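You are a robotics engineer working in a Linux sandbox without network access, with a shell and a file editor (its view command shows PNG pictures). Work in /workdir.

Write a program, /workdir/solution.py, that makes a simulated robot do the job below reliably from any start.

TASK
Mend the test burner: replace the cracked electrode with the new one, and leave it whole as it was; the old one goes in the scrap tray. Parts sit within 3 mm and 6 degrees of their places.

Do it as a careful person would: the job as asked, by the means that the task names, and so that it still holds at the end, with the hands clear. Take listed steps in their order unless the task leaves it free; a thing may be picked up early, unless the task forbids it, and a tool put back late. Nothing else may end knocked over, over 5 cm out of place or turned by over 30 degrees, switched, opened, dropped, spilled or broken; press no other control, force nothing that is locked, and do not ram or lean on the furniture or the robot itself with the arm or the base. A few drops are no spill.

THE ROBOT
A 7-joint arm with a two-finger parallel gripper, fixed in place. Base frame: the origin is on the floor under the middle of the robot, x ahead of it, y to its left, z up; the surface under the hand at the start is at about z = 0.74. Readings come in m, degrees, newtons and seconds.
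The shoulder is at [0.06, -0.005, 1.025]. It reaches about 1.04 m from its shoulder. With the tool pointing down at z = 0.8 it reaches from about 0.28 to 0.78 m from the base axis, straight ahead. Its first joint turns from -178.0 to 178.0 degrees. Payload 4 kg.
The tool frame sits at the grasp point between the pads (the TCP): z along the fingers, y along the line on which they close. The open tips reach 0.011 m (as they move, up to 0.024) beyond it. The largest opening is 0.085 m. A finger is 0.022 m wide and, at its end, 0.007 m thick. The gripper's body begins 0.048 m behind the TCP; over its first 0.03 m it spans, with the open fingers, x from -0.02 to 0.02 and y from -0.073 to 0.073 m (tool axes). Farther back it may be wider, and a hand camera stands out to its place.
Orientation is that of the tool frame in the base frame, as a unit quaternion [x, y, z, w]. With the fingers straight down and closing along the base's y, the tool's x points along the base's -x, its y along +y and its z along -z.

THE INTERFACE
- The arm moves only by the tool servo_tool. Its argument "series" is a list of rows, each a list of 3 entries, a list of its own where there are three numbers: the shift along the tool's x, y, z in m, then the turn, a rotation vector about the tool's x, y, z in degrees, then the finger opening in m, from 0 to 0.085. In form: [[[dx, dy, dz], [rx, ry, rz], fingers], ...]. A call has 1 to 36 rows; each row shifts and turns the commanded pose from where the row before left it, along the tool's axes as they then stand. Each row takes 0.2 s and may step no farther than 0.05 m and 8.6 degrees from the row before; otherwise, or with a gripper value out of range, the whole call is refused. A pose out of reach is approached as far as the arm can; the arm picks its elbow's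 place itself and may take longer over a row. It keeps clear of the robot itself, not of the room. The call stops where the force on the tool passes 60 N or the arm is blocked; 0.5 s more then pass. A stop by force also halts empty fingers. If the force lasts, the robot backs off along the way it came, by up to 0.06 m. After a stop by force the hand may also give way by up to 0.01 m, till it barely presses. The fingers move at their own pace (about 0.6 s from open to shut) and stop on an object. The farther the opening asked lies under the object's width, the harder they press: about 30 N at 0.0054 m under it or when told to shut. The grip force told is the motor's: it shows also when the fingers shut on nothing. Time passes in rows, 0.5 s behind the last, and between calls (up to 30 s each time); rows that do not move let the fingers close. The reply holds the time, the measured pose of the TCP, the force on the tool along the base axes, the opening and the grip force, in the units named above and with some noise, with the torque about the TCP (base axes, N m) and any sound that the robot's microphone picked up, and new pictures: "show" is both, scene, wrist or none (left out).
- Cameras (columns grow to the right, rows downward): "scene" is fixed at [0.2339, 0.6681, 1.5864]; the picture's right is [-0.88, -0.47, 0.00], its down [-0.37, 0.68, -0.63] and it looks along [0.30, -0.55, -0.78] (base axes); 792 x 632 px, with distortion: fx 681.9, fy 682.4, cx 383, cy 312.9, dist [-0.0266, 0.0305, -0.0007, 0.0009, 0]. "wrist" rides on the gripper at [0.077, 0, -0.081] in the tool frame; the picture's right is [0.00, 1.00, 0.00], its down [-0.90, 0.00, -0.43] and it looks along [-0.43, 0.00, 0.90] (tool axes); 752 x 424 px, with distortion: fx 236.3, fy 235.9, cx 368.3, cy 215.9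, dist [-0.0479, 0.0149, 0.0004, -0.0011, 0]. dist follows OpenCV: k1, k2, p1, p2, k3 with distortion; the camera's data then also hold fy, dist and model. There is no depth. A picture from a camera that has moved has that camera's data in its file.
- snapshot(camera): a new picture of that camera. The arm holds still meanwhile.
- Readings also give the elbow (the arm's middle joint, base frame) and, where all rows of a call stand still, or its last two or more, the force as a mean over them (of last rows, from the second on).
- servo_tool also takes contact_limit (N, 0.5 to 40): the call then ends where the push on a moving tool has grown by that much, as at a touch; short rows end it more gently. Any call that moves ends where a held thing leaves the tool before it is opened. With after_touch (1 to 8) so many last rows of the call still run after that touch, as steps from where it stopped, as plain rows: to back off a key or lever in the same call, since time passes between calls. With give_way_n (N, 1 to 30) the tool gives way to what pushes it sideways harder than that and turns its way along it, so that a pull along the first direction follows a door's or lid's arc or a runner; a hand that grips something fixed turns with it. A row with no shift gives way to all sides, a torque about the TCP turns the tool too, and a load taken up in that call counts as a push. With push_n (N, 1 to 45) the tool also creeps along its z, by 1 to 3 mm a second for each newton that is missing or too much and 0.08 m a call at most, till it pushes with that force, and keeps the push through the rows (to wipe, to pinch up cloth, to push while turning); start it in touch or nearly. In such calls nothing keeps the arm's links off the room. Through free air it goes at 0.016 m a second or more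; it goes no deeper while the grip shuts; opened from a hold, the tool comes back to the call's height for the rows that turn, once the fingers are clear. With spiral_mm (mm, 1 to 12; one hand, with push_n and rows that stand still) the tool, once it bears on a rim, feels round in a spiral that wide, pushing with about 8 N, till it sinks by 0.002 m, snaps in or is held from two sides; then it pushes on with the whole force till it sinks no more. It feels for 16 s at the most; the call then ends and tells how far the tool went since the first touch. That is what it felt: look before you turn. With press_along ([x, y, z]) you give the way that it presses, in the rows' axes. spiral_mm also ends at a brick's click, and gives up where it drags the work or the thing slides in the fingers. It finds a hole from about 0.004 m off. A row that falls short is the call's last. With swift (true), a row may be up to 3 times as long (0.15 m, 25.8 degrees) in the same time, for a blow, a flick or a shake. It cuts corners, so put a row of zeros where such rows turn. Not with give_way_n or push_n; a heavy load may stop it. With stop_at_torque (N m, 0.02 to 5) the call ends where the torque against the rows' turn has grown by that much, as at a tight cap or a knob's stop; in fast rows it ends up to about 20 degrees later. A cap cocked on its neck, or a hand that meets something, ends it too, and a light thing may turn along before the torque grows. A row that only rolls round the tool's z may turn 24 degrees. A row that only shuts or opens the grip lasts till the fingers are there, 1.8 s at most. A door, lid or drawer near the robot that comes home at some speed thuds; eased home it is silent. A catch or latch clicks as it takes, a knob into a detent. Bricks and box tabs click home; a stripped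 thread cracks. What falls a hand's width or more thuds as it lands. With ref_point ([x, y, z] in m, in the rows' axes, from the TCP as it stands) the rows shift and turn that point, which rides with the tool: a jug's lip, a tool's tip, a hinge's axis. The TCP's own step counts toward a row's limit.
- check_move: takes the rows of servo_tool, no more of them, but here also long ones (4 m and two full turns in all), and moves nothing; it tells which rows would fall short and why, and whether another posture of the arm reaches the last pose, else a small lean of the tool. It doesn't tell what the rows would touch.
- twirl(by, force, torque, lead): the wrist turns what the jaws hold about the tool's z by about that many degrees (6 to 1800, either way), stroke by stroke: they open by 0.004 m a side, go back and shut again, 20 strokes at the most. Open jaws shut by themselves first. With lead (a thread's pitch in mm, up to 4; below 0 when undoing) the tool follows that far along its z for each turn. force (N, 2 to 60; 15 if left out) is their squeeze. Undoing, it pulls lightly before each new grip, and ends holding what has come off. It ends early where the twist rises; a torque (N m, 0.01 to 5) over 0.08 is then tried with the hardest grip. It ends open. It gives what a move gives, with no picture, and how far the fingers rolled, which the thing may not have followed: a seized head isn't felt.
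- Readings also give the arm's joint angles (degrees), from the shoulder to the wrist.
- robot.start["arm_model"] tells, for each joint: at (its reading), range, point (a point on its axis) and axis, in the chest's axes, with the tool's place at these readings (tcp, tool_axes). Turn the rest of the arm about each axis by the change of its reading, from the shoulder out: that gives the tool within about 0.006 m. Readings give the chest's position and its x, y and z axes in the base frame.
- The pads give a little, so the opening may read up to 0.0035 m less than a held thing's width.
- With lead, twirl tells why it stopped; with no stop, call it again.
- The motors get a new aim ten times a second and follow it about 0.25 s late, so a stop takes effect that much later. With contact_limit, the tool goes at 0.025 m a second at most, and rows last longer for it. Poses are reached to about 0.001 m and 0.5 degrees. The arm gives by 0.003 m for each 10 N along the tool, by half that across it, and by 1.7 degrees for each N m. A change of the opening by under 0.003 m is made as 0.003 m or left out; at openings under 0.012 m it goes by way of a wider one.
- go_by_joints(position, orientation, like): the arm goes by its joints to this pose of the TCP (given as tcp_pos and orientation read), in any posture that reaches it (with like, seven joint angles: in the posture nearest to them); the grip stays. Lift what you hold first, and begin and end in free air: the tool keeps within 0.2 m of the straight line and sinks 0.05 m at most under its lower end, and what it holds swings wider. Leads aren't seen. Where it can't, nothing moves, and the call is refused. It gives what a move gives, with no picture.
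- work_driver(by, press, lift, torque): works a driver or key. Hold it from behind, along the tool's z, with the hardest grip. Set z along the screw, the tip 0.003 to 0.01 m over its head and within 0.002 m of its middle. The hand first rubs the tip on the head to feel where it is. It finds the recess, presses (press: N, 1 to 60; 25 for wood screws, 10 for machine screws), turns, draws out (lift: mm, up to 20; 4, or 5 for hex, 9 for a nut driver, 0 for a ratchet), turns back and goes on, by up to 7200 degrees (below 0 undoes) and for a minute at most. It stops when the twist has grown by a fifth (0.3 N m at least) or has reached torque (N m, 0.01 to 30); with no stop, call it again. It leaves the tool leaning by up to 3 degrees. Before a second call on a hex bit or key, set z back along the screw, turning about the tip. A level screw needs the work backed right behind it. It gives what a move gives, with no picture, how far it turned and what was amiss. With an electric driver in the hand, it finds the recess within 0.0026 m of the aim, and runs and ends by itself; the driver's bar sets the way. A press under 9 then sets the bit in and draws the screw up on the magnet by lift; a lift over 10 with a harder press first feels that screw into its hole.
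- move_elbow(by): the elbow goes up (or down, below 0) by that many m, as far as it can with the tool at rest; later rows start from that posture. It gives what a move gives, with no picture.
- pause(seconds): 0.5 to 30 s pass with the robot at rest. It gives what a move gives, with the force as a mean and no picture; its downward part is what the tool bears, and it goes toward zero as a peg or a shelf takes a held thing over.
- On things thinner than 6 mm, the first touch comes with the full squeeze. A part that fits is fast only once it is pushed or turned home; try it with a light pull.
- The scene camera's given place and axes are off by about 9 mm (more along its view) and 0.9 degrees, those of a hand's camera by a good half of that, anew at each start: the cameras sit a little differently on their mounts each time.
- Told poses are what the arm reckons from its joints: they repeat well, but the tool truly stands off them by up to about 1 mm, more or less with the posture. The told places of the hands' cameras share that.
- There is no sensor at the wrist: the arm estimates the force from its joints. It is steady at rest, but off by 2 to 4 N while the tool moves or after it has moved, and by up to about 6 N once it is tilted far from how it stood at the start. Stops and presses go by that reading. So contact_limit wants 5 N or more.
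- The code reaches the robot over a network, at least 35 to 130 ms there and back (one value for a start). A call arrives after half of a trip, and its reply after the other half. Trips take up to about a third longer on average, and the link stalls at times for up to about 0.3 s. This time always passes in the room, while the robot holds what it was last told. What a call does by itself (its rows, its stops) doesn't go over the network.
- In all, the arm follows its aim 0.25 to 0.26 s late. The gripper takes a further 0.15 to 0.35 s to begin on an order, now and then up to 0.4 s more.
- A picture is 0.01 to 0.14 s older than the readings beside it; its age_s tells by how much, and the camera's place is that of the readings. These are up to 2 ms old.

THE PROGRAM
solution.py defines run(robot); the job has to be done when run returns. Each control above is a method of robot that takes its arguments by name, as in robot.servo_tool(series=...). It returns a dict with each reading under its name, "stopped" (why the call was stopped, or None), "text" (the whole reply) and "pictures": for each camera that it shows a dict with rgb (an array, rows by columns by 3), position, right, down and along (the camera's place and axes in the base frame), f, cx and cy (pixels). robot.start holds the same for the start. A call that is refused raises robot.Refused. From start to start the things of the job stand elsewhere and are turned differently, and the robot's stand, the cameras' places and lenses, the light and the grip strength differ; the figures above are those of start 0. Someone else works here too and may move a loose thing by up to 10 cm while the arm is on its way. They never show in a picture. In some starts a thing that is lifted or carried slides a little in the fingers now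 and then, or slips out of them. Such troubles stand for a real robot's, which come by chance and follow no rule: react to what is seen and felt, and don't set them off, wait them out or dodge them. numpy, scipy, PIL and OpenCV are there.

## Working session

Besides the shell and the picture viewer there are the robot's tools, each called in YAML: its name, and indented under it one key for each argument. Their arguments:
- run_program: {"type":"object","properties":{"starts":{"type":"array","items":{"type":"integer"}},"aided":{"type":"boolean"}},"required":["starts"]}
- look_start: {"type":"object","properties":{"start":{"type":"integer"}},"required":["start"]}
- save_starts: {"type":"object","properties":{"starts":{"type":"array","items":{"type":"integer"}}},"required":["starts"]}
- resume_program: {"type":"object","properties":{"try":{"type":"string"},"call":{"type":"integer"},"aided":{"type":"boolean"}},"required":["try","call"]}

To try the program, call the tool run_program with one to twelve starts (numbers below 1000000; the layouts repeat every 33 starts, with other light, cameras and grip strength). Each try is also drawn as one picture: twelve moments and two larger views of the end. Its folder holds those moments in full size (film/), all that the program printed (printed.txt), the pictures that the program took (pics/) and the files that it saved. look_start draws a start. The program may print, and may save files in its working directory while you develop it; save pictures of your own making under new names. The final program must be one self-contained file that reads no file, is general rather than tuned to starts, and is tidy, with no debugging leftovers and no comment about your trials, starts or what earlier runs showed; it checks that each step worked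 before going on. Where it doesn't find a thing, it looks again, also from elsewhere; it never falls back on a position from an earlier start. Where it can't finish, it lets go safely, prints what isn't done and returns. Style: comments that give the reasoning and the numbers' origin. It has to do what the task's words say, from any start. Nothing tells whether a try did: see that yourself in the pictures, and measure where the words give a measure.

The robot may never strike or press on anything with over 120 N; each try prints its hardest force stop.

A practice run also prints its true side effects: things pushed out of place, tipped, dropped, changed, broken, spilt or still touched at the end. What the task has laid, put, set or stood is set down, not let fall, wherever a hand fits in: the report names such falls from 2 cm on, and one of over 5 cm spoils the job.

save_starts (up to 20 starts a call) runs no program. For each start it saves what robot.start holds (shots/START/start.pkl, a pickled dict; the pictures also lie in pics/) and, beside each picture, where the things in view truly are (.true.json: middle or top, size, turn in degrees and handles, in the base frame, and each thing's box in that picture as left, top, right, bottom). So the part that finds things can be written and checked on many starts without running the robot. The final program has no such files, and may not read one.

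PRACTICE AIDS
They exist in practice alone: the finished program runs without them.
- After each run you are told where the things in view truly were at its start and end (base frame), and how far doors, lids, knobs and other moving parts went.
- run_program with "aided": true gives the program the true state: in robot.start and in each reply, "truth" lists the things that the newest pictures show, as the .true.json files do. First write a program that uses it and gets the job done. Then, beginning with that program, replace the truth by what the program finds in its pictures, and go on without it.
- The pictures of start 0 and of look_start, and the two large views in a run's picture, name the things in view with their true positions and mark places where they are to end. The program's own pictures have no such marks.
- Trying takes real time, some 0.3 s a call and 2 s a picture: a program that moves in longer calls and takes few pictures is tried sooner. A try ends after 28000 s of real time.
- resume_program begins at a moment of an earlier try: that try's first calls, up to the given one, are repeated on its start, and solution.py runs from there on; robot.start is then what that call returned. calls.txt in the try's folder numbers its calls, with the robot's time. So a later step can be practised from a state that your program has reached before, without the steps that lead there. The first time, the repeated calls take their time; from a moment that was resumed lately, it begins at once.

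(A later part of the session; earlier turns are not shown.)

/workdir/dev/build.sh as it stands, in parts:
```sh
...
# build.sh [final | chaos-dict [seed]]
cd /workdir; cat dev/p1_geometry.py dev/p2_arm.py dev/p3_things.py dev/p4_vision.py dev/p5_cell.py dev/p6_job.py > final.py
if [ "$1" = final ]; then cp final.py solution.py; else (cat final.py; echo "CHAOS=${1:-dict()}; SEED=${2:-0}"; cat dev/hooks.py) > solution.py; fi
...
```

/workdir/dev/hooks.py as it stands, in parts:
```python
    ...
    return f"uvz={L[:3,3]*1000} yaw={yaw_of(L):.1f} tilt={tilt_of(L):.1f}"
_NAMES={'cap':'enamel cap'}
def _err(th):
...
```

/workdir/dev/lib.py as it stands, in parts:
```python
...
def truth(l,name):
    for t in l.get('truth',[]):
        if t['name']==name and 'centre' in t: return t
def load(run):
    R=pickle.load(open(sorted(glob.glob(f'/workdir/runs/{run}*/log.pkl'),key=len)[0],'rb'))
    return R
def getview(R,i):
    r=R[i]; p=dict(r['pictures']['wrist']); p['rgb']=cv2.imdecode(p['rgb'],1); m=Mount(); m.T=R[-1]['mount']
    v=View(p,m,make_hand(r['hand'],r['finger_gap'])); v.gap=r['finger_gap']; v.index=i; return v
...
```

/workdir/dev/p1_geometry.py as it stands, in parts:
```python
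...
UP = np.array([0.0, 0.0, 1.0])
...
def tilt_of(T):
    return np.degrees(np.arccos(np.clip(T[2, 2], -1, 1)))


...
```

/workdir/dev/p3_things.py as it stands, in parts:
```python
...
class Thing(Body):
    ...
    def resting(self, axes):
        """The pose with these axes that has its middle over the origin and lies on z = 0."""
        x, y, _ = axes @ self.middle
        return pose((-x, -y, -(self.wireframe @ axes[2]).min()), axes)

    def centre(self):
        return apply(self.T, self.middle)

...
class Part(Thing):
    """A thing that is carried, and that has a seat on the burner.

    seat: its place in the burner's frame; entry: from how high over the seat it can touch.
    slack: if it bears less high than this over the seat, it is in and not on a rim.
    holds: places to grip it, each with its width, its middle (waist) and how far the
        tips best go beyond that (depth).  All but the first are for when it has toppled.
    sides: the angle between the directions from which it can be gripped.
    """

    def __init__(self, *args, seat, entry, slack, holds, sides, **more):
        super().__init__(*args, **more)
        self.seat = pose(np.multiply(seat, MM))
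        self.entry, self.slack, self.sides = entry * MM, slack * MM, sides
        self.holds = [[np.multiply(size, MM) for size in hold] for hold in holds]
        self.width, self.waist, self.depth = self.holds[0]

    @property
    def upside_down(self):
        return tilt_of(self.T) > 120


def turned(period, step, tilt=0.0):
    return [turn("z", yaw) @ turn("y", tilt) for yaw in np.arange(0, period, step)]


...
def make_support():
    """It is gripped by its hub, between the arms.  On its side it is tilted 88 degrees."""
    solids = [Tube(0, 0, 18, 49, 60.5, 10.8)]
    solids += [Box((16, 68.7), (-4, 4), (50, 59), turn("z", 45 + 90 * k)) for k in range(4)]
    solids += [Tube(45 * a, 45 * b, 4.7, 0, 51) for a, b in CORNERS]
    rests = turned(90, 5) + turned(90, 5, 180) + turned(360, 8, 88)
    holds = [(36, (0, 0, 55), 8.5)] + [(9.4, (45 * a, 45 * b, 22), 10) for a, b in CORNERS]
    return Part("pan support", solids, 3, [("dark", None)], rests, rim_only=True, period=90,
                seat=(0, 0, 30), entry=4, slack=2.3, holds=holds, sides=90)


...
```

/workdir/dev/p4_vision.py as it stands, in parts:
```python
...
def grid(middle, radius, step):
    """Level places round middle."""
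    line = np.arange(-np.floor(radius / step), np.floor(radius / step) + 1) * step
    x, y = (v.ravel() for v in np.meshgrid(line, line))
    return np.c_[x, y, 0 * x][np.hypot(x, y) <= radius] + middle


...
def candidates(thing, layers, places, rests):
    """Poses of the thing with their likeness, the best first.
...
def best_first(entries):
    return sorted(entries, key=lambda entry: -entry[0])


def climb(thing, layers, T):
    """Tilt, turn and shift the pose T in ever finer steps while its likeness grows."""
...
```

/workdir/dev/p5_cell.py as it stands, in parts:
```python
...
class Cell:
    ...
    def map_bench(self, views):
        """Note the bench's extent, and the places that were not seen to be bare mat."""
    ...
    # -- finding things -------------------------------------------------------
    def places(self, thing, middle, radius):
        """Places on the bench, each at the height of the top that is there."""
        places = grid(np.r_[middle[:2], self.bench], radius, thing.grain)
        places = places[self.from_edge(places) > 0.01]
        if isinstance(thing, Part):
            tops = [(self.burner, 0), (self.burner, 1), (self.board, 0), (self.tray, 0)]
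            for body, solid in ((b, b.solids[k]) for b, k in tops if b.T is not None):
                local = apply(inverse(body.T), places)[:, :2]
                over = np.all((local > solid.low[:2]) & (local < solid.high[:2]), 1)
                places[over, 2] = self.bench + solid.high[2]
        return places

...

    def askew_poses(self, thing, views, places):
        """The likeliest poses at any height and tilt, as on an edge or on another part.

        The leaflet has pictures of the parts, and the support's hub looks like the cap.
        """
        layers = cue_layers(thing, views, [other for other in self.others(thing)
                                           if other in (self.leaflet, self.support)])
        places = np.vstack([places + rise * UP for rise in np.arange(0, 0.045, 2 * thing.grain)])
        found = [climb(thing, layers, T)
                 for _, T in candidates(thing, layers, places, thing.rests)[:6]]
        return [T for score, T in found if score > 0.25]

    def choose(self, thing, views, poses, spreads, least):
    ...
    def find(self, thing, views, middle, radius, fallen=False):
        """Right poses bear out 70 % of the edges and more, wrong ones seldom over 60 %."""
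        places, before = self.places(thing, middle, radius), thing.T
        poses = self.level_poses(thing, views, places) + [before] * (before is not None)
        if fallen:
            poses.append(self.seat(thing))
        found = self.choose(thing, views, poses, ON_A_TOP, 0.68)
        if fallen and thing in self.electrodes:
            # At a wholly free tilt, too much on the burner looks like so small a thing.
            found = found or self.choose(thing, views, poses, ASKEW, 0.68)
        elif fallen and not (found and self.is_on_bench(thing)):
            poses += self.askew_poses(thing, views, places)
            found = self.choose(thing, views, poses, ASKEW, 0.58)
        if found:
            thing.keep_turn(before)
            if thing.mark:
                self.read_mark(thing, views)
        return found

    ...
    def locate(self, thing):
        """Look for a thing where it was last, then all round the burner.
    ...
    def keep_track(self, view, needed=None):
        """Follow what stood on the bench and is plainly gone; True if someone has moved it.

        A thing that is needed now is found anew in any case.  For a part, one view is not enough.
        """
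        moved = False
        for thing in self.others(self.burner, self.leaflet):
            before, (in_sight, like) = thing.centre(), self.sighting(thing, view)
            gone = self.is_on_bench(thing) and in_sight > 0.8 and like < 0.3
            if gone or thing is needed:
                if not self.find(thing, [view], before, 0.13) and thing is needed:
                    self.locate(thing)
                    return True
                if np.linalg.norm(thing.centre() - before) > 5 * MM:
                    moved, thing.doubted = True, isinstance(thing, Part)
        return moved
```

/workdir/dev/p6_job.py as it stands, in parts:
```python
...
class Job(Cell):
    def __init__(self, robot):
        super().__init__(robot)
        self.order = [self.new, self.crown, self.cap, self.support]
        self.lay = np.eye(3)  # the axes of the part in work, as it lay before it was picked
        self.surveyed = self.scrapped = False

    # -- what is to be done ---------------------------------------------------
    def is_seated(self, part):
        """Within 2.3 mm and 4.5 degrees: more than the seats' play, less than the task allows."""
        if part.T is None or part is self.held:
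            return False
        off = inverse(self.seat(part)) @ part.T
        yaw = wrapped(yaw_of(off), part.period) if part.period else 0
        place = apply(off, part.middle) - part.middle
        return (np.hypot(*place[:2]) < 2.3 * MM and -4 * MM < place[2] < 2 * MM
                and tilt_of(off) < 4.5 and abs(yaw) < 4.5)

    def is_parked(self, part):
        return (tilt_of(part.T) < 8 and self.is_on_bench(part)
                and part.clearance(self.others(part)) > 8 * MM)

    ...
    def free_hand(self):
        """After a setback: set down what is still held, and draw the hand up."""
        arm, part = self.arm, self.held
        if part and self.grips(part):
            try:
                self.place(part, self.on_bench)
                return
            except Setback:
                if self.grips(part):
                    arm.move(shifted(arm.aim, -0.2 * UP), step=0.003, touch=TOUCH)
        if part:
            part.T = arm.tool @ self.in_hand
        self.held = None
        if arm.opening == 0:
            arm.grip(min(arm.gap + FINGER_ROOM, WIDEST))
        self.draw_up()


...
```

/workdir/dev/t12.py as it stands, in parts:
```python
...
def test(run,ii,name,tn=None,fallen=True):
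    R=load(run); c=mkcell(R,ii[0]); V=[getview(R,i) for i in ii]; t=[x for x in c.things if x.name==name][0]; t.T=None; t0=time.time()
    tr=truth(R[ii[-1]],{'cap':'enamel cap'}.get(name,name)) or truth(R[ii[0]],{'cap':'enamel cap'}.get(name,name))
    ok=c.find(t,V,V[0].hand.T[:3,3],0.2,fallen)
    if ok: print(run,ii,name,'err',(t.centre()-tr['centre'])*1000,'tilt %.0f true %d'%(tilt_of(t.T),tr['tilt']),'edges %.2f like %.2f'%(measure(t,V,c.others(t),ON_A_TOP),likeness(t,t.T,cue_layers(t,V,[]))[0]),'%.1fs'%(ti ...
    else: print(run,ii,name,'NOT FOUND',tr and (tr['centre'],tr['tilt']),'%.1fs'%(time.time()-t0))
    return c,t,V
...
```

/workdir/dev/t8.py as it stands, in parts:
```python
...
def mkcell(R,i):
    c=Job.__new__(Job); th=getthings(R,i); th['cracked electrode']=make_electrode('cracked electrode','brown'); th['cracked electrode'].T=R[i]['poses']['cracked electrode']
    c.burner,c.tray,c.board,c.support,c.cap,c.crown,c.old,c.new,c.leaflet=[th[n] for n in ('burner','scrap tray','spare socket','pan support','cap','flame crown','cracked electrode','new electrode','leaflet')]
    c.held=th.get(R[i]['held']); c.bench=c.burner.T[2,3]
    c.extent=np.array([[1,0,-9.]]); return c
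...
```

View /workdir/pics/z.png

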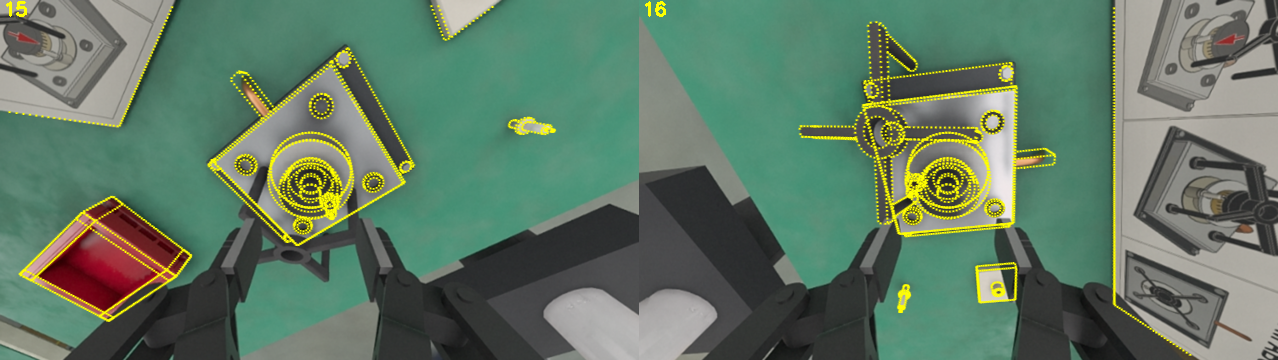

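```bash
cd /workdir; python3 - <<'E'
def edit(p,pairs):
    s=open(p).read()
    for a,b in pairs:
        assert s.count(a)==1,(p,a)
        s=s.replace(a,b)
    open(p,'w').write(s)
edit('dev/p3_things.py',[
("""    sides: the angle between the directions from which it can be gripped.
    \"\"\"

    def __init__(self, *args, seat, entry, slack, holds, sides, **more):
        super().__init__(*args, **more)
""","""    sides: the angle between the directions from which it can be gripped.
    leans: further ways it can be turned, while it rests partly on something higher.
    \"\"\"

    def __init__(self, *args, seat, entry, slack, holds, sides, leans=(), **more):
        super().__init__(*args, **more)
        self.leans = [self.resting(axes) for axes in leans]
"""),
("""    \"\"\"It is gripped by its hub, between the arms.  On its side it is tilted 88 degrees.\"\"\"
""","""    \"\"\"It is gripped by its hub, between the arms.

    On its side it is tilted 88 degrees; with feet on the burner's top about 18,
    and with one on the crown about 36.
    \"\"\"
"""),
("""    holds = [(36, (0, 0, 55), 8.5)] +""","""    leans = [axes @ spin for axes in turned(360, 60, 18) + turned(360, 30, 36)
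             for spin in turned(90, 11.25)]
    holds = [(36, (0, 0, 55), 8.5)] +"""),
("slack=2.3, holds=holds, sides=90)","slack=2.3, holds=holds, sides=90, leans=leans)"),
])
edit('dev/p5_cell.py',[
("""    def places(self, thing, middle, radius):
        \"\"\"Places on the bench, each at the height of the top that is there.\"\"\"
        places = grid(np.r_[middle[:2], self.bench], radius, thing.grain)
""","""    def places(self, thing, middle, radius, step):
        \"\"\"Places on the bench, each at the height of the top that is there.\"\"\"
        places = grid(np.r_[middle[:2], self.bench], radius, step)
"""),
("""    def askew_poses(self, thing, views, places):
""","""    def askew_poses(self, thing, views, middle, radius):
"""),
("""        places = np.vstack([places + rise * UP for rise in np.arange(0, 0.045, 2 * thing.grain)])
        found = [climb(thing, layers, T)
                 for _, T in candidates(thing, layers, places, thing.rests)[:6]]
        return [T for score, T in found if score > 0.25]
""","""        places = self.places(thing, middle, radius, 2 * thing.grain)
        places = np.vstack([places + rise * UP for rise in np.arange(0, 0.045, 2 * thing.grain)])
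        found = [climb(thing, layers, T)
                 for _, T in candidates(thing, layers, places, thing.rests + thing.leans)[:24]]
        return [T for score, T in best_first(found)[:8] if score > 0.25]
"""),
("self.places(thing, middle, radius), thing.T","self.places(thing, middle, radius, thing.grain), thing.T"),
("self.askew_poses(thing, views, places)","self.askew_poses(thing, views, middle, radius)"),
])
edit('dev/p6_job.py',[
("""        self.surveyed = self.scrapped = False
""","""        self.surveyed = self.scrapped = False
        self.jolted = False  # True from a fall of the support on the burner till the crown is off
"""),
("""        if part.T is None or part is self.held:
            return False
""","""        if part.T is None or part is self.held or (part is self.crown and self.jolted):
            return False
"""),
("""                        self.locate(thing)
                part, goals""","""                        self.locate(thing)
                if self.jolted and self.is_parked(self.crown):
                    self.jolted = False
                    self.locate(self.new)
                part, goals"""),
("""        if part:
            part.T = arm.tool @ self.in_hand
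""","""        if part:
            part.T = arm.tool @ self.in_hand
            # The support's feet can strike the crown from 0.11 m off and turn it, which
            # does not show under the cap.  The crown is then taken off and set anew.
            near = np.hypot(*(part.T - self.burner.T)[:2, 3]) < 0.11
            self.jolted |= part is self.support and near
"""),
])
E
cat dev/p1_geometry.py dev/p2_arm.py dev/p3_things.py dev/p4_vision.py dev/p5_cell.py dev/p6_job.py | awk 'length>100{print NR": "$0}'
cd dev; cat > u6.py <<'E'
# regression: every recorded search that truly found a cap or crown off the level bench
from lib import *
from t8 import mkcell
import re
cases=[]
for f in sorted(glob.glob('/workdir/runs/0[1-5]*/log.txt')):
    last=None; seen=set()
    for l in open(f):
        m=re.search(r'measure (cap|flame crown) \[(\d+), (\d+)\]',l)
        if m: last=(int(m[2]),int(m[3]))
        m=re.search(r'p(\d+) +choose (cap|flame crown) ',l)
        if m and last and last[1]==int(m[1]) and last not in seen: seen.add(last); cases.append((f.split('/')[3],m[2],last))
part=int(sys.argv[1]); done=set(); n=0
for run,name,ii in cases:
    try: R=pickle.load(open(f'/workdir/runs/{run}/log.pkl','rb'))
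    except Exception: continue
    t=truth(R[ii[1]],{'cap':'enamel cap'}.get(name,name)) or truth(R[ii[0]],{'cap':'enamel cap'}.get(name,name))
    if not t or (t['tilt'] in (0,1,179,180) and t['centre'][2]<0.76): continue
    key=(run,name,tuple(np.round(t['centre'],2)))
    if key in done: continue
    done.add(key); n+=1
    if n%2!=part: continue
    try:
        c=mkcell(R,ii[0]); c.map_bench([getview(R,j) for j in range(7)])
    except Exception as e: print(run,'skip',repr(e)[:60]); continue
    th=c.cap if name=='cap' else c.crown; th.T=None; t0=time.time(); V=[getview(R,i) for i in ii]
    spot=(V[0].hand.T[:3,3]+V[1].hand.T[:3,3])/2
    if np.hypot(*(spot-t['centre'])[:2])>0.15: continue
    s=c.find(th,V,spot,0.2,True)
    print(run,name,ii,'tilt',t['tilt'],'z',round(t['centre'][2]*1000),'->',f'{s:.2f}',f"err {np.linalg.norm(th.centre()-t['centre'])*1000:.0f} tilt {tilt_of(th.T):.0f}" if s else 'NOT FOUND',f'{time.time()-t0:.0f}s',flush=True)
E
export OMP_NUM_THREADS=1; (timeout 570 python3 -u u6.py 0 > /tmp/a.txt 2>&1 &  timeout 570 python3 -u u6.py 1 > /tmp/b.txt 2>&1; wait); cat /tmp/a.txt /tmp/b.txt
```

```text
020_start21 flame crown (29, 30) tilt 0 z 787 -> 0.87 err 1 tilt 1 2s
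020_start6 flame crown (25, 26) tilt 32 z 760 -> 0.83 err 0 tilt 32 2s
022_start21 cap (18, 19) tilt 0 z 777 -> 0.84 err 1 tilt 2 7s
023_start17 flame crown (60, 61) tilt 32 z 760 -> 0.86 err 2 tilt 31 3s
023_start25 flame crown (34, 35) tilt 32 z 760 -> 0.81 err 0 tilt 32 2s
034_start48 flame crown (29, 30) tilt 20 z 795 -> 0.86 err 1 tilt 20 2s
011_start0 flame crown (25, 26) tilt 9 z 788 -> 0.79 err 1 tilt 8 2s
020_start30 cap (18, 19) tilt 27 z 783 -> 0.75 err 1 tilt 25 7s
020_start7 cap (18, 19) tilt 4 z 748 -> 0.82 err 1 tilt 8 7s
022_start21 cap (24, 25) tilt 17 z 751 -> 0.95 err 1 tilt 16 10s
023_start23 flame crown (40, 41) tilt 32 z 760 -> 0.84 err 1 tilt 31 2s
024_start34 flame crown (24, 25) tilt 0 z 789 -> 0.84 err 1 tilt 1 1s
047_start175 cap (68, 69) tilt 21 z 788 -> 0.78 err 4 tilt 12 5s
```

```bash
cd /workdir; ls; ls dev | head -100; cat dev/build.sh; wc -l dev/p*.py solution.py
```

```text
__pycache__
dev
final.py
pics
runs
shots
solution.py
start0
survey.py
base.py
brief.sh
build.sh
c1.py
c2.py
c3.py
cal009.pkl
calib.py
cand_051.py
e1.py
e2.py
e3.py
e4.py
e5.py
e6.py
e7.py
ed.py
finds.py
fit1.pkl
fit2.pkl
fit3.pkl
good_040.py
hooks.py
lib.py
mkresume.py
model0.py
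mont.py
p1_geometry.py
p1_old.py
p2_arm.py
p3_things.py
p4_vision.py
p5_cell.py
p6_job.py
pre_050.py
rel.py
show.py
slides.py
spread.py
t0.py
t1.py
t10.py
t11.py
t12.py
t13.py
t14.py
t15.py
t16.py
t17.py
t18.py
t19.py
t2.py
t20.py
t21.py
t22.pkl
t22.py
t23.py
t3.py
t4.py
t5.py
t6.py
t7.py
t8.py
t9.py
u1.py
u2.py
u3.py
u4.py
u5.py
u6.py
#!/bin/bash
# build.sh [final | chaos-dict [seed]]
cd /workdir; cat dev/p1_geometry.py dev/p2_arm.py dev/p3_things.py dev/p4_vision.py dev/p5_cell.py dev/p6_job.py > final.py
if [ "$1" = final ]; then cp final.py solution.py; else (cat final.py; echo "CHAOS=${1:-dict()}; SEED=${2:-0}"; cat dev/hooks.py) > solution.py; fi
python3 -m py_compile solution.py && wc -l final.py
   266 dev/p1_geometry.py
   202 dev/p1_old.py
   216 dev/p2_arm.py
   201 dev/p3_things.py
   328 dev/p4_vision.py
   394 dev/p5_cell.py
   430 dev/p6_job.py
  1811 dev/pre_050.py
  1818 solution.py
  5666 total
```

```bash
cd /workdir; cat dev/p6_job.py; cat dev/hooks.py
```

```text
# ----------------------------------------------------------------------------
# The job
# ----------------------------------------------------------------------------
FINGER_ROOM = 0.014  # how much wider than a part the fingers open
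LEANING_ROOM = 0.12  # a hand that leans by 60 degrees passes over the parts from this far on
TOUCH = 10  # N; the force reading is off by up to 4 N in motion and 6 N when tilted


def grasps(part):
    """Tool poses in the part's frame, each with a cost for being less than the best."""
    yaws, leans = np.arange(0, 360, part.sides), np.arange(-180, 180, 5)
    turns = np.array([pose(part.waist, tool_axes(yaw, lean)) for yaw in yaws for lean in leans])
    # At yaw 0 the camera is on the side of the crown's notch, which it needs to see.
    blind = 3 * ramp(np.abs(wrapped(np.repeat(yaws, len(leans)))), 50, 125) * bool(part.mark)
    poses, costs = [], []
    for aside, share in itertools.product((0, 4, -4, 7.5, -7.5, 9, -9), (1, 0.7, 0.45, 0.25)):
        poses.append(turns @ pose((aside * MM, 0, share * part.depth - tip_reach(part.width))))
        costs.append(blind + abs(aside) / 4 + 3 * (1 - share))
    return np.concatenate(poses), np.concatenate(costs)


def way_up(tool):
    """The steepest way up that runs along the pads."""
    return unit(UP - tool[2, 1] * tool[:3, 1])


class Job(Cell):
    def __init__(self, robot):
        super().__init__(robot)
        self.order = [self.new, self.crown, self.cap, self.support]
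        self.lay = np.eye(3)  # the axes of the part in work, as it lay before it was picked
        self.surveyed = self.scrapped = False
        self.jolted = False  # True from a fall of the support on the burner till the crown is off

    # -- what is to be done ---------------------------------------------------
    def is_seated(self, part):
        """Within 2.3 mm and 4.5 degrees: more than the seats' play, less than the task allows."""
        if part.T is None or part is self.held or (part is self.crown and self.jolted):
            return False
        off = inverse(self.seat(part)) @ part.T
        yaw = wrapped(yaw_of(off), part.period) if part.period else 0
        place = apply(off, part.middle) - part.middle
        return (np.hypot(*place[:2]) < 2.3 * MM and -4 * MM < place[2] < 2 * MM
                and tilt_of(off) < 4.5 and abs(yaw) < 4.5)

    def is_parked(self, part):
        return (tilt_of(part.T) < 8 and self.is_on_bench(part)
                and part.clearance(self.others(part)) > 8 * MM)

    def is_in_tray(self, part):
        return np.all(np.abs(apply(inverse(self.tray.T), part.centre())) < (0.046, 0.066, 0.035))

    def next_step(self):
        """The part to move and its goals, in the order of the leaflet's steps.

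        A crown that has fallen goes by way of the bench, where its notch shows.
        """
        self.scrapped = self.scrapped or self.is_in_tray(self.old)
        missing = list(itertools.dropwhile(self.is_seated, self.order))
        for part in missing[::-1]:
            if (part is not missing[0] or part.mark) and not self.is_parked(part):
                return part, self.on_bench
        if not self.scrapped:
            return self.old, self.in_tray
        return (missing[0], self.on_seat) if missing else (None, None)

    def work(self):
        """Do step after step; after a setback, look afresh and go on from what is found."""
        set_back = False
        for _ in range(30):  # the job takes 8 steps if nothing goes amiss
            try:
                if set_back:
                    self.free_hand()
                    set_back = False
                if not self.surveyed:
                    self.survey()
                    self.surveyed = True
                for thing in self.things:
                    if thing.doubted:
                        self.locate(thing)
                if self.jolted and self.is_parked(self.crown):
                    self.jolted = False
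                    self.locate(self.new)
                part, goals = self.next_step()
                if part is None:
                    return
                self.transfer(part, goals)
            except Lost:
                raise
            except Setback as reason:
                print(f"Trying again: {reason}.")
                set_back = True
        raise Setback("too many steps went amiss")

    def left_undone(self):
        if not self.surveyed:
            return ["the whole job, as no part has been touched"]
        undone = [] if self.scrapped else ["the cracked electrode is not in the scrap tray"]
        return undone + [f"the {part.name} is not on the burner"
                         for part in self.order if not self.is_seated(part)]

    # -- goals: lists of a cost and a pose of the part --------------------------
    def on_seat(self, part):
        """Of the turns that fit, the one that it had is preferred."""
        seat = self.seat(part)
        if part is self.crown:
            # The notch goes to where the electrode stands within its play.
            x, y, _ = apply(inverse(seat), self.new.centre())
            seat = seat @ level(0, 0, 0, np.degrees(np.arctan2(-y, -x)))
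        return [(0.0 if yaw == 0 or part is self.new else 1.0, seat @ level(0, 0, 0, yaw))
                for yaw in range(0, 360, part.period or 15)]

    def in_tray(self, part):
        """Standing or lying, as it is."""
        floor = self.tray.solids[0].high[2]
        rests = [part.resting(turn("z", yaw) @ self.lay) for yaw in range(0, 360, 20)]
        return [(np.hypot(x, y) / 0.04, shifted(rest, apply(self.tray.T, (x, y, floor))))
                for x, y in itertools.product((0, -0.022, 0.022), (0, -0.04, 0.04))
                for rest in rests]

    def bare_place(self, part, wanted=0.03):
        """Bare mat near by, well within reach, with the wanted room round the part for the hand.

        What can roll is parked away from the bench's edge; the support, which cannot, nearer it.
        """
        places = grid(self.burner.T[:3, 3], 0.35, 0.01)
        room = self.not_bare.query(places[:, :2])[0]
        for other in self.others(part):
            room = np.minimum(room, cKDTree(apply(other.T, other.wireframe)[:, :2])
                              .query(places[:, :2])[0] - 0.02 * (other is self.new))
        room -= max(np.hypot(*part.wireframe[:, :2].T).max(), 0.035)
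        far = np.hypot(*(places - self.arm.shoulder)[:, :2].T)
        inland = np.minimum(self.from_edge(places), 0.2)
        worth = (np.minimum(room, wanted) - 0.1 * np.hypot(*(places - part.centre())[:, :2].T)
                 - np.maximum(np.abs(far - 0.5) - 0.15, 0)
                 + inland * (-0.05 if part is self.support else 0.2))
        worth[(room < 0.012) | (self.from_edge(places) < 0.07)] = -np.inf
        if worth.max() == -np.inf:
            raise Setback("no bare place on the bench")
        return places[worth.argmax()]

    def on_bench(self, part):
        place = self.bare_place(part)
        return [(0.0, level(*place, yaw_of(part.T) + yaw)) for yaw in range(0, 360, 15)]

    def laid_handy(self, part):
        """As it lies, but with room round it, and turned so that the hand can best stand it up."""
        place, now, goals = self.bare_place(part, LEANING_ROOM), part.T, []
        standing = [(0.0, level(*place, yaw)) for yaw in range(0, 360, 15)]
        for axes in turned(360, 30):
            part.T = shifted(part.resting(axes @ self.lay), place)
            goals.append((min(self.plan(part, standing)[0], 20), part.T))
        part.T = now
        return goals

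    def turned_over(self, part):
        """Half way to upright, as the hand can turn it no farther.

        The support then lies on its side.  The others lean so far that they tip
        onto their foot: the cap's middle passes over its rim's edge at 85 degrees.
        """
        place, spins = self.bare_place(part, LEANING_ROOM), turned(360, part.sides)
        return [((tilt - 60) / 3, shifted(part.resting(axes @ spin), place))
                for tilt in ([88] if part is self.support else [80, 75, 70, 60])
                for axes in turned(360, 30, tilt) for spin in spins]

    # -- planning -------------------------------------------------------------
    def posture_cost(self, tools):
        """Best are fingers that point down, close on the level and are well within reach.

        The pose 40 mm higher has to be within reach too.
        """
        raised = tools.copy()
        raised[..., 2, 3] += 0.04
        strain = np.maximum(self.arm.strain(tools), self.arm.strain(raised))
        lean = np.degrees(np.arccos(np.clip(-tools[..., 2, 2], -1, 1)))
        roll = np.degrees(np.arcsin(np.clip(np.abs(tools[..., 2, 1]), 0, 1)))
        cost = 2 * ramp(strain, 0.6, 1) ** 2 + lean / 30 + roll / 5
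        return np.where((strain < 1) & (lean < 75) & (roll < 25), cost, np.inf)

    def way_out(self, tool, part):
        """The hand comes and goes from above; between the support's arms, along its fingers."""
        return -tool[:3, 2] if part is self.support else way_up(tool)

    def crowding_cost(self, hand, tool, part):
        """Under 1 mm of clearance will not do; from 4 mm on more is of no use."""
        least = 4 * MM
        for rise in (0, 0.03):
            hand.T = shifted(tool, rise * self.way_out(tool, part))
            least = hand.clearance(self.others(part), self.bench, least, MM)
            if least <= MM:
                return np.inf
        return 0.35 * (4 - least / MM) ** 2

    def best_goal(self, part, hand, grasp, goals, start):
        """The cost and the pose of the best goal for this grasp.

        Once the part is held, the fingers may as well be the first to touch down.
        """
        tools = np.array([T for _, T in goals]) @ grasp
        turning = 1 - tools[:, :3, 1] @ start[:3, 1]
        costs = np.array([cost for cost, _ in goals]) + self.posture_cost(tools) + 0.3 * turning
        best = (np.inf, None)
        for k in np.argsort(costs):
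            if costs[k] >= best[0]:
                break
            tool = shifted(tools[k], 1.5 * MM * UP) if self.held else tools[k]
            total = costs[k] + self.crowding_cost(hand, tool, part)
            if total < best[0]:
                best = (total, goals[k][1])
        return best

    def swept_hand(self, part):
        """All that the fingers pass through in gripping the part, but for the last 2 mm."""
        return make_hand(None, part.width + 0.004, FINGER_ROOM - 0.004, whole=True)

    def plan(self, part, goals):
        """The cost and the pose, in the part's frame, of the best grasp for one of the goals."""
        hand = self.swept_hand(part)
        poses, costs = grasps(part)
        costs = costs + self.posture_cost(part.T @ poses)
        poses, costs = poses[costs < np.inf], costs[costs < np.inf]
        bounds = costs + np.min([cost + self.posture_cost(T @ poses) for cost, T in goals], axis=0)
        best = (np.inf, None)
        for k in np.argsort(bounds):
            if bounds[k] >= best[0] - 0.3:
                break
            tool = part.T @ poses[k]
            total = costs[k] + self.crowding_cost(hand, tool, part)
            hand.T = tool
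            if total + bounds[k] - costs[k] < best[0] and hand.clearance([part], most=MM) >= MM:
                total += self.best_goal(part, hand, poses[k], goals, tool)[0]
                if total < best[0]:
                    best = (total, poses[k])
        return best

    # -- picking and placing --------------------------------------------------
    def transfer(self, part, goals):
        """Take the part to its goal, or to where it can be gripped better."""
        part.doubted, self.lay = True, part.T[:3, :3]
        ways = [goals, self.turned_over if part.upside_down else self.on_bench, self.laid_handy]
        for goals, hold in itertools.product(ways, part.holds[::-1 if part.upside_down else 1]):
            part.width, part.waist, part.depth = hold
            _, grasp = self.plan(part, goals(part))
            if grasp is not None:
                break
        else:
            raise Setback(f"no way to grip the {part.name}")
        self.pick(part, grasp)
        self.place(part, goals)
        if goals != self.turned_over:
            self.inspect(part)

    def confirm(self, part, within):
        """Measure a resting part afresh; it may have been moved meanwhile."""
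        before, view = part.T, self.look()
        self.keep_track(view)
        spin = 6 if part.period or tilt_of(before) > 5 else 0
        score = measure(part, [view], self.others(part), ON_A_TOP[:5] + (spin,))
        if score < 0.4 or np.linalg.norm(part.centre() - apply(before, part.middle)) > within:
            raise Setback(f"the {part.name} is not where it was")

    def pick(self, part, grasp):
        arm = self.arm
        opening = part.width + FINGER_ROOM
        tool = part.T @ grasp
        tips = apply(tool, [(x, 0, tip_reach(opening)) for x in (-0.011, 0.011)])[:, 2].min()
        up = self.way_out(tool, part)
        over = (part.heights().max() - tips + 0.008) / up[2] * up
        self.travel(shifted(tool, over + 0.03 * up), opening)
        self.confirm(part, 4 * MM)
        arm.move(shifted(part.T @ grasp, over), step=0.015)
        self.confirm(part, 2.5 * MM)
        tool = part.T @ grasp
        arm.move(shifted(tool, over), step=0.005)
        if arm.move(tool, step=0.004, touch=TOUCH) and arm.tool[2, 3] > tool[2, 3] + 1.5 * MM:
            raise Setback(f"the fingers met something on the way to the {part.name}")
        arm.grip(0.0)
        if not self.grips(part):
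            raise Setback(f"the fingers did not close on the {part.name}")
        self.held, self.in_hand = part, inverse(arm.tool) @ part.T
        # The pads have centred it between them.
        self.in_hand[1, 3] -= apply(self.in_hand, part.waist)[1]
        self.watch_grip(self.look(), (1.5, 0.3, 0.3, 0.3, 0.7, 3), slides=[0])
        rise = 0.008 if self.is_on_bench(part) else part.entry + 0.005
        arm.move(shifted(arm.aim, rise * UP), step=0.004)

    def grips(self, part):
        """The pads give by up to 3.5 mm."""
        return -3.5 * MM < self.arm.gap - part.width < 2 * MM

    def watch_grip(self, view, spreads=(0.7, 0.3, 0.7, 0.5, 1.5, 2), slides=(0, 3, 6, 9)):
        """Measure how the part sits in the fingers; it may have slid down by some mm.

        An electrode is all but hidden between the pads, and is left to the touch.
        """
        part, tool = self.held, view.hand.T
        if not self.grips(part):
            raise Setback(f"the {part.name} has left the fingers")
        if part in self.electrodes:
            return
        frame, tries = tool @ pose((0, 0, tip_reach(part.width) - part.depth)), []
        for slide in slides:
            part.T = shifted(tool @ self.in_hand, -slide * MM * way_up(tool))
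            score = measure(part, [view], [], spreads, frame)
            tries.append((score - 0.1 * (slide > 0), part.T))
        part.T = best_first(tries)[0][1]
        self.in_hand = inverse(tool) @ part.T

    def place(self, part, goals):
        """Look from over the goal before going down: the tray or a neighbour may have moved."""
        arm, hand = self.arm, self.swept_hand(part)
        hover = {self.on_seat: part.entry + 0.011, self.in_tray: 0.04}.get(goals, 0.011)
        self.watch_grip(self.look())
        for _ in range(3):
            _, goal = self.best_goal(part, hand, inverse(self.in_hand), goals(part), arm.aim)
            if goal is None:
                raise Setback(f"the {part.name} cannot be set down as it is held")
            self.travel(shifted(goal @ inverse(self.in_hand), hover * UP))
            view = self.look()
            self.watch_grip(view)
            if not self.keep_track(view, self.tray if goals == self.in_tray else None):
                break
        else:
            raise Setback(f"the place for the {part.name} is not to be trusted")
        if goals == self.on_seat:
            self.feel_in(part, self.sight_seat(view) @ goal)
        else:
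            self.lower(part, goal, 0.005)
        self.release(part, goal[2, 3], goals == self.turned_over)

    def sight_seat(self, view):
        """How the burner stands off its known pose, as seen from this posture of the arm."""
        known = self.burner.T
        score = measure(self.burner, [view], self.others(self.burner) + [self.held],
                        (1.5, 1.5, 0.5, 0.1, 0.1, 0.4))
        seen, self.burner.T = self.burner.T, known
        return seen @ inverse(known) if score > 0.5 else np.eye(4)

    def lower(self, part, goal, over):
        """Lower the part from this far over the goal till it bears; returns how high that is."""
        arm, tool = self.arm, goal @ inverse(self.in_hand)
        arm.move(shifted(tool, over * UP), step=0.004)
        arm.move(shifted(tool, -0.006 * UP), step=0.0015, touch=TOUCH)
        if not self.grips(part):
            raise Setback(f"the {part.name} has left the fingers")
        return arm.tool[2, 3] - tool[2, 3]

    def feel_in(self, part, goal):
        """Try the seat, and if the part bears on a rim, try again a little to each side.

        The wrist camera tells least along its own view, which slants along the tool's x.
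        """
        arm, over = self.arm, part.entry + 0.005
        across = unit(arm.aim[:3, 1] * [1, 1, 0])
        for x, y in [(0, 0), (1, 0), (-1, 0), (0, 1), (0, -1), (2, 0), (-2, 0),
                     (1, 1), (-1, -1), (1, -1), (-1, 1), (3, 0), (-3, 0)]:
            aside = 1.1 * MM * (x * np.cross(across, UP) + y * across)
            height = self.lower(part, shifted(goal, aside), over)
            if height < part.slack:
                return
            arm.move(shifted(arm.aim, (over + 0.003 - height) * UP), step=0.004)
            self.watch_grip(self.look())
        raise Setback(f"the {part.name} did not go down into its place")

    def release(self, part, height, tipping):
        """A part that tips comes down on the fingers, which then draw back instead of up."""
        arm = self.arm
        part.T = at_height(arm.tool @ self.in_hand, height)
        for room in (0.4 * MM, 3.5 * MM, FINGER_ROOM):  # opened in one go, a pad may take it along
            arm.grip(part.width + room)
        self.held = None
        far = max(part.heights().max() - arm.aim[2, 3], 0) + 0.045
        away = -arm.aim[:3, 2] if tipping else self.way_out(arm.aim, part)
        arm.move(shifted(arm.aim, far * away), step=0.008)

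    def inspect(self, part):
        """See from two sides where the part has come to rest, and that nothing under it moved."""
        arm, views = self.arm, [self.look()]
        side = wrapped(lean_and_yaw(arm.aim[:3, :3])[1] - arm.bearing(part.centre()) - 180)
        height = arm.aim[2, 3] - self.bench
        views.append(self.look_from(part.centre(), 180 + side - 90 * np.sign(side + 1e-6), height))
        # Height shows mostly in apparent size, which tells little of a thin part.
        spreads = (3, 3, min(2, part.width / MM / 20), 2, 2, 4 if part.period else 0)
        if measure(part, views, self.others(part), spreads) < 0.45:
            raise Setback(f"the {part.name} is not where it was set down")
        if part.mark and self.is_parked(part):
            self.read_mark(part, views)
        part.doubted = False
        if self.is_seated(part):
            for under in self.order[1:self.order.index(part)]:
                if measure(under, views, self.others(under), (1, 1, 0.5, 1, 1, 0)) < 0.45:
                    under.doubted = True
                    raise Setback(f"the {under.name} has left its place")
        self.keep_track(views[-1])

    def free_hand(self):
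        """After a setback: set down what is still held, and draw the hand up."""
        arm, part = self.arm, self.held
        if part and self.grips(part):
            try:
                self.place(part, self.on_bench)
                return
            except Setback:
                if self.grips(part):
                    arm.move(shifted(arm.aim, -0.2 * UP), step=0.003, touch=TOUCH)
        if part:
            part.T = arm.tool @ self.in_hand
            # The support's feet can strike the crown from 0.11 m off and turn it, which
            # does not show under the cap.  The crown is then taken off and set anew.
            near = np.hypot(*(part.T - self.burner.T)[:2, 3]) < 0.11
            self.jolted |= part is self.support and near
        self.held = None
        if arm.opening == 0:
            arm.grip(min(arm.gap + FINGER_ROOM, WIDEST))
        self.draw_up()


def run(robot):
    job = Job(robot)
    try:
        job.work()
        print("The burner is whole again with the new electrode; the old one is in the scrap tray.")
    except Setback as reason:
        print(f"Stopped, since {reason}. Not done: {'; '.join(job.left_undone())}.")
    with contextlib.suppress(Setback):
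        job.free_hand()
        job.draw_up(0.24)  # a hand's length clear of the burner


# ======================= development hooks (not in the final file) =======================
import pickle, time, traceback, functools
_LOG=open('log.txt','w'); _REC=[]; _S=dict(job=None,truth={},npic=0,depth=0,t0=time.process_time())
np.set_printoptions(precision=2,suppress=True,linewidth=200)
def _say(*a):
    j=_S['job']; t=j.arm.reply['time'] if j and hasattr(j,'arm') else 0
    print(f"{t:6.1f} c{_S.get('calls',0):<3} p{len(_REC)-1:<3}",' '*_S['depth'],*a,file=_LOG,flush=True)
def _fmt(T):
    j=_S['job']
    if T is None: return 'None'
    B=j.burner.T if j.burner.T is not None else np.eye(4)
    L=inverse(B)@T
    return f"uvz={L[:3,3]*1000} yaw={yaw_of(L):.1f} tilt={tilt_of(L):.1f}"
_NAMES={'cap':'enamel cap'}
def _err(th):
    t=_S['truth'].get(_NAMES.get(th.name,th.name))
    if t is None or th.T is None: return ''
    return f" ERR={(th.centre()-t['centre'])*1000} true yaw={t['yaw']} tilt={t['tilt']}"
def _wrap(owner,name,before=None,after=None):
    f=owner[name] if isinstance(owner,dict) else getattr(owner,name)
    @functools.wraps(f)
    def g(*a,**k):
        if before: before(*a,**k)
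        _S['depth']+=1
        try: r=f(*a,**k)
        except Setback as e:
            if not getattr(e,'said',0): e.said=1; _say('SETBACK',name,e)
            raise
        finally: _S['depth']-=1
        if after: after(r,*a,**k)
        return r
    if isinstance(owner,dict): owner[name]=g
    else: setattr(owner,name,g)
def _onread(r,arm,reply):
    _S['calls']=_S.get('calls',-1)+1
    for t in reply.get('truth',[]):
        if 'centre' in t: _S['truth'][t['name']]=t
    if reply.get('stopped') and 'as much as' not in reply['stopped']: _say('stopped:',reply['stopped'][:90],reply['force'])
    for l in reply['text'].split('\n'):
        if l.split(':')[0] not in ('time','tcp_pos','orientation','force','ft_torque','finger_gap','finger_force','joint angles','elbow','chest position','chest axes','truth',"joints allow a turn about the tool's z of",'mean force','stopped') and l.strip() and not l.startswith('stopped in'): _say('TEXT',l[:150])
def _onlook(v,job):
    r=dict(job.arm.reply); p=dict(r['pictures']['wrist']); p['rgb']=cv2.imencode('.png',p['rgb'])[1]; r['pictures']={'wrist':p}
    r.update(hand=v.hand.T,mount=job.mount.T,poses={t.name:t.T for t in job.things},held=job.held and job.held.name,in_hand=job.in_hand,call=_S['calls'],bench=job.bench)
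    _REC.append(r); v.index=len(_REC)-1
def _onmeasure(r,thing,views,others,spreads,frame=None,reaches=None):
    if reaches and reaches[0]==7: return
    if reaches and r<0.5: return
    d=''
    if _S['job'].held is thing: _S.setdefault('ws',[]).append(r); return
    _say('measure',thing.name,[getattr(v,'index',None) for v in views],f"{r:.2f}",_fmt(thing.T),f"moved={(thing.centre()-_S['c0'])*1000}",d,_err(thing))
_wrap(Arm,'_read',after=_onread); _wrap(Cell,'look',after=_onlook)
_wrap(globals(),'measure',before=lambda th,*a,**k:_S.update(c0=th.centre()),after=_onmeasure)
_wrap(globals(),'turn_to_mark',after=lambda r,th,*a:_say('mark',th.name,f"{r:.2f}",_fmt(th.T)))
_wrap(Cell,'calibrate',after=lambda r,j,p:_say('calibrate',bool(r),untwist(j.mount.T)[:3]*1000,np.degrees(untwist(j.mount.T)[3:]),None if j.burner.T is None else (j.burner.T[:3,3]*1000,round(yaw_of(j.burner.T),2))))
_wrap(Cell,'choose',after=lambda r,j,th,*a:_say('choose',th.name,bool(r),_fmt(th.T),_err(th)))
_wrap(Cell,'locate',before=lambda j,th:_say('LOCATE',th.name))
_wrap(Cell,'keep_track',after=lambda r,j,v,*a:r and (_say('MOVED seen'),print('moved seen',len(_REC)-1)))
_wrap(Cell,'travel')
_wrap(Cell,'reset_posture',before=lambda j,*a:(_say('RESET',j.arm.reply['joint angles']),_S['calls'] and print('reset posture')),after=lambda r,j,*a:_say('RESET done',j.arm.reply['joint angles']))
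import os
_CH=dict(p=CHAOS,rng=None,armed=False)
_travel=Cell.travel; _move=Arm.move
def _ctravel(self,goal,opening=None):
    if _CH['rng'] is None: _CH['rng']=np.random.default_rng(int(abs(self.robot.start['joint angles'][0]*1e3+self.robot.start.get('pictures',{}).get('wrist',{}).get('f',0)*1e3))+SEED)
    _CH['armed']=bool(self.held) and _CH['rng'].random()<_CH['p'].get(self.held.name,_CH['p'].get('*',0)) and _CH.get('n',0)<_CH['p'].get('max',99) and _CH.get(self.held.name,0)<_CH['p'].get('each',99)
    return _travel(self,goal,opening)
_mv=_move
def _move(self,*goals,**k):
    r=_mv(self,*goals,**k)
    if goals:
        m=np.linalg.norm(goals[-1][:3,3]-self.tool[:3,3])*1000
        if m>1.6 and not r: _say('MISS %.1f'%m,k,self.reply['force'])
        if r and not self.reply['stopped']: _say('MISS untold touch %.1f'%m)
    return r
def _cmove(self,*goals,**k):
    if _CH['armed']:
        _CH['armed']=False; _CH['n']=_CH.get('n',0)+1
        w=self.way(goals,k['step']); xy=np.array([T[:2,3] for T in w]); d=np.linalg.norm(xy-xy[0],axis=1)
        want=_CH['rng'].uniform(0.05,0.95)*d.max(); n=int(np.argmax(d>=want))
        j=_S['job']
        if _CH['p'].get('edge'):
            w=self.way(goals,0.004); L=np.array([apply(inverse(j.burner.T)@T@j.in_hand,j.held.middle)[:2] for T in w]); e=np.max(np.abs(L)-(0.065,0.069),axis=1)
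            want=_CH['rng'].uniform(*_CH['p']['edge']); n=int(np.argmin(np.abs(e-want)))
            if abs(e[n]-want)>0.005 or n<1: _CH['n']-=1; return _move(self,*goals,**k)
            w=w[:n+1][::-4][::-1]; w=[None]+w; n=len(w)-1
        _CH[j.held.name]=_CH.get(j.held.name,0)+1; _move(self,*w[1:n+1],step=1.0); _say('CHAOS drop',j.held.name,_fmt(self.tool@j.in_hand)); print('chaos',j.held.name)
        _move(self,opening=min(j.held.width+0.02,0.085),rest=5); _move(self,opening=0.0,rest=1) if False else None
        self.gap=j.held.width+0.02
        raise Setback('chaos drop')
    return _move(self,*goals,**k)
Cell.travel=_ctravel; Arm.move=_cmove
_wrap(Job,'transfer',before=lambda j,p,g:_say('=== TRANSFER',p.name,g.__name__,f"cpu={time.process_time()-_S['t0']:.0f}"))
def _onplan(r,j,p,g):
    r=r[1]
    if r is None: _say('plan None'); return
    T=p.T@r; l,y=lean_and_yaw(T[:3,:3]); w=apply(inverse(r),p.waist)*1000
    _say('plan',f"w={p.width*1000:.0f} rel yaw={(y-j.arm.bearing(T[:3,3]))%360:.0f} lean={np.degrees(np.linalg.norm(l)):.0f} aside={-w[0]:.1f} depth={tip_reach(p.width)*1000-w[2]:.1f} strain={j.arm.strain(T):.2f}")
_wrap(Job,'plan',after=lambda *a:_S.get('quiet') or _onplan(*a))
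_wrap(Job,'laid_handy',before=lambda *a:_S.update(quiet=1),after=lambda r,*a:(_S.update(quiet=0),_say('plan handy',np.round([c for c,_ in r],1))))
_wrap(Job,'lower',after=lambda r,j,p,goal,*a:_say('lowered to',_fmt(goal),f'height={r*1000:.1f}','force',j.arm.reply['force']))
def _onwatch(r,j,v,*a,**k):
    th=j.held; H=j.in_hand; _say('grip',th.name,[v.index],' '.join(f'{s:.2f}' for s in _S.pop('ws',[])),_fmt(th.T),f"inhand waist={apply(H,th.waist)*1000} gap={v.gap}",_err(th))
_wrap(Job,'watch_grip',after=_onwatch)
for _n in ('pick','place','inspect','confirm','free_hand','work'): _wrap(Job,_n,before=lambda j,*a,_n=_n:_n!='confirm' and _say(_n))
_run=run; _init=Job.__init__
def _newinit(self,robot): _S['job']=self; _init(self,robot)
Job.__init__=_newinit
def run(robot):
    try: _run(robot)
    except Exception: print(traceback.format_exc()[-300:]); _say(traceback.format_exc())
    _say('END',f"cpu={time.process_time()-_S['t0']:.0f}")
    pickle.dump(_REC,open('log.pkl','wb'))
if CHAOS.get('blind'):
    _wrap(Cell,'survey',after=lambda r,j:setattr(j.new,'T',None))
if CHAOS.get('stop'):
    def _halt(self,part,goals):
        _say('bare places',[ (self.bare_place(p)-self.burner.T[:3,3]).round(3) for p in (self.support,self.cap)])
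        raise Lost('stop')
    Job.transfer=_halt
```

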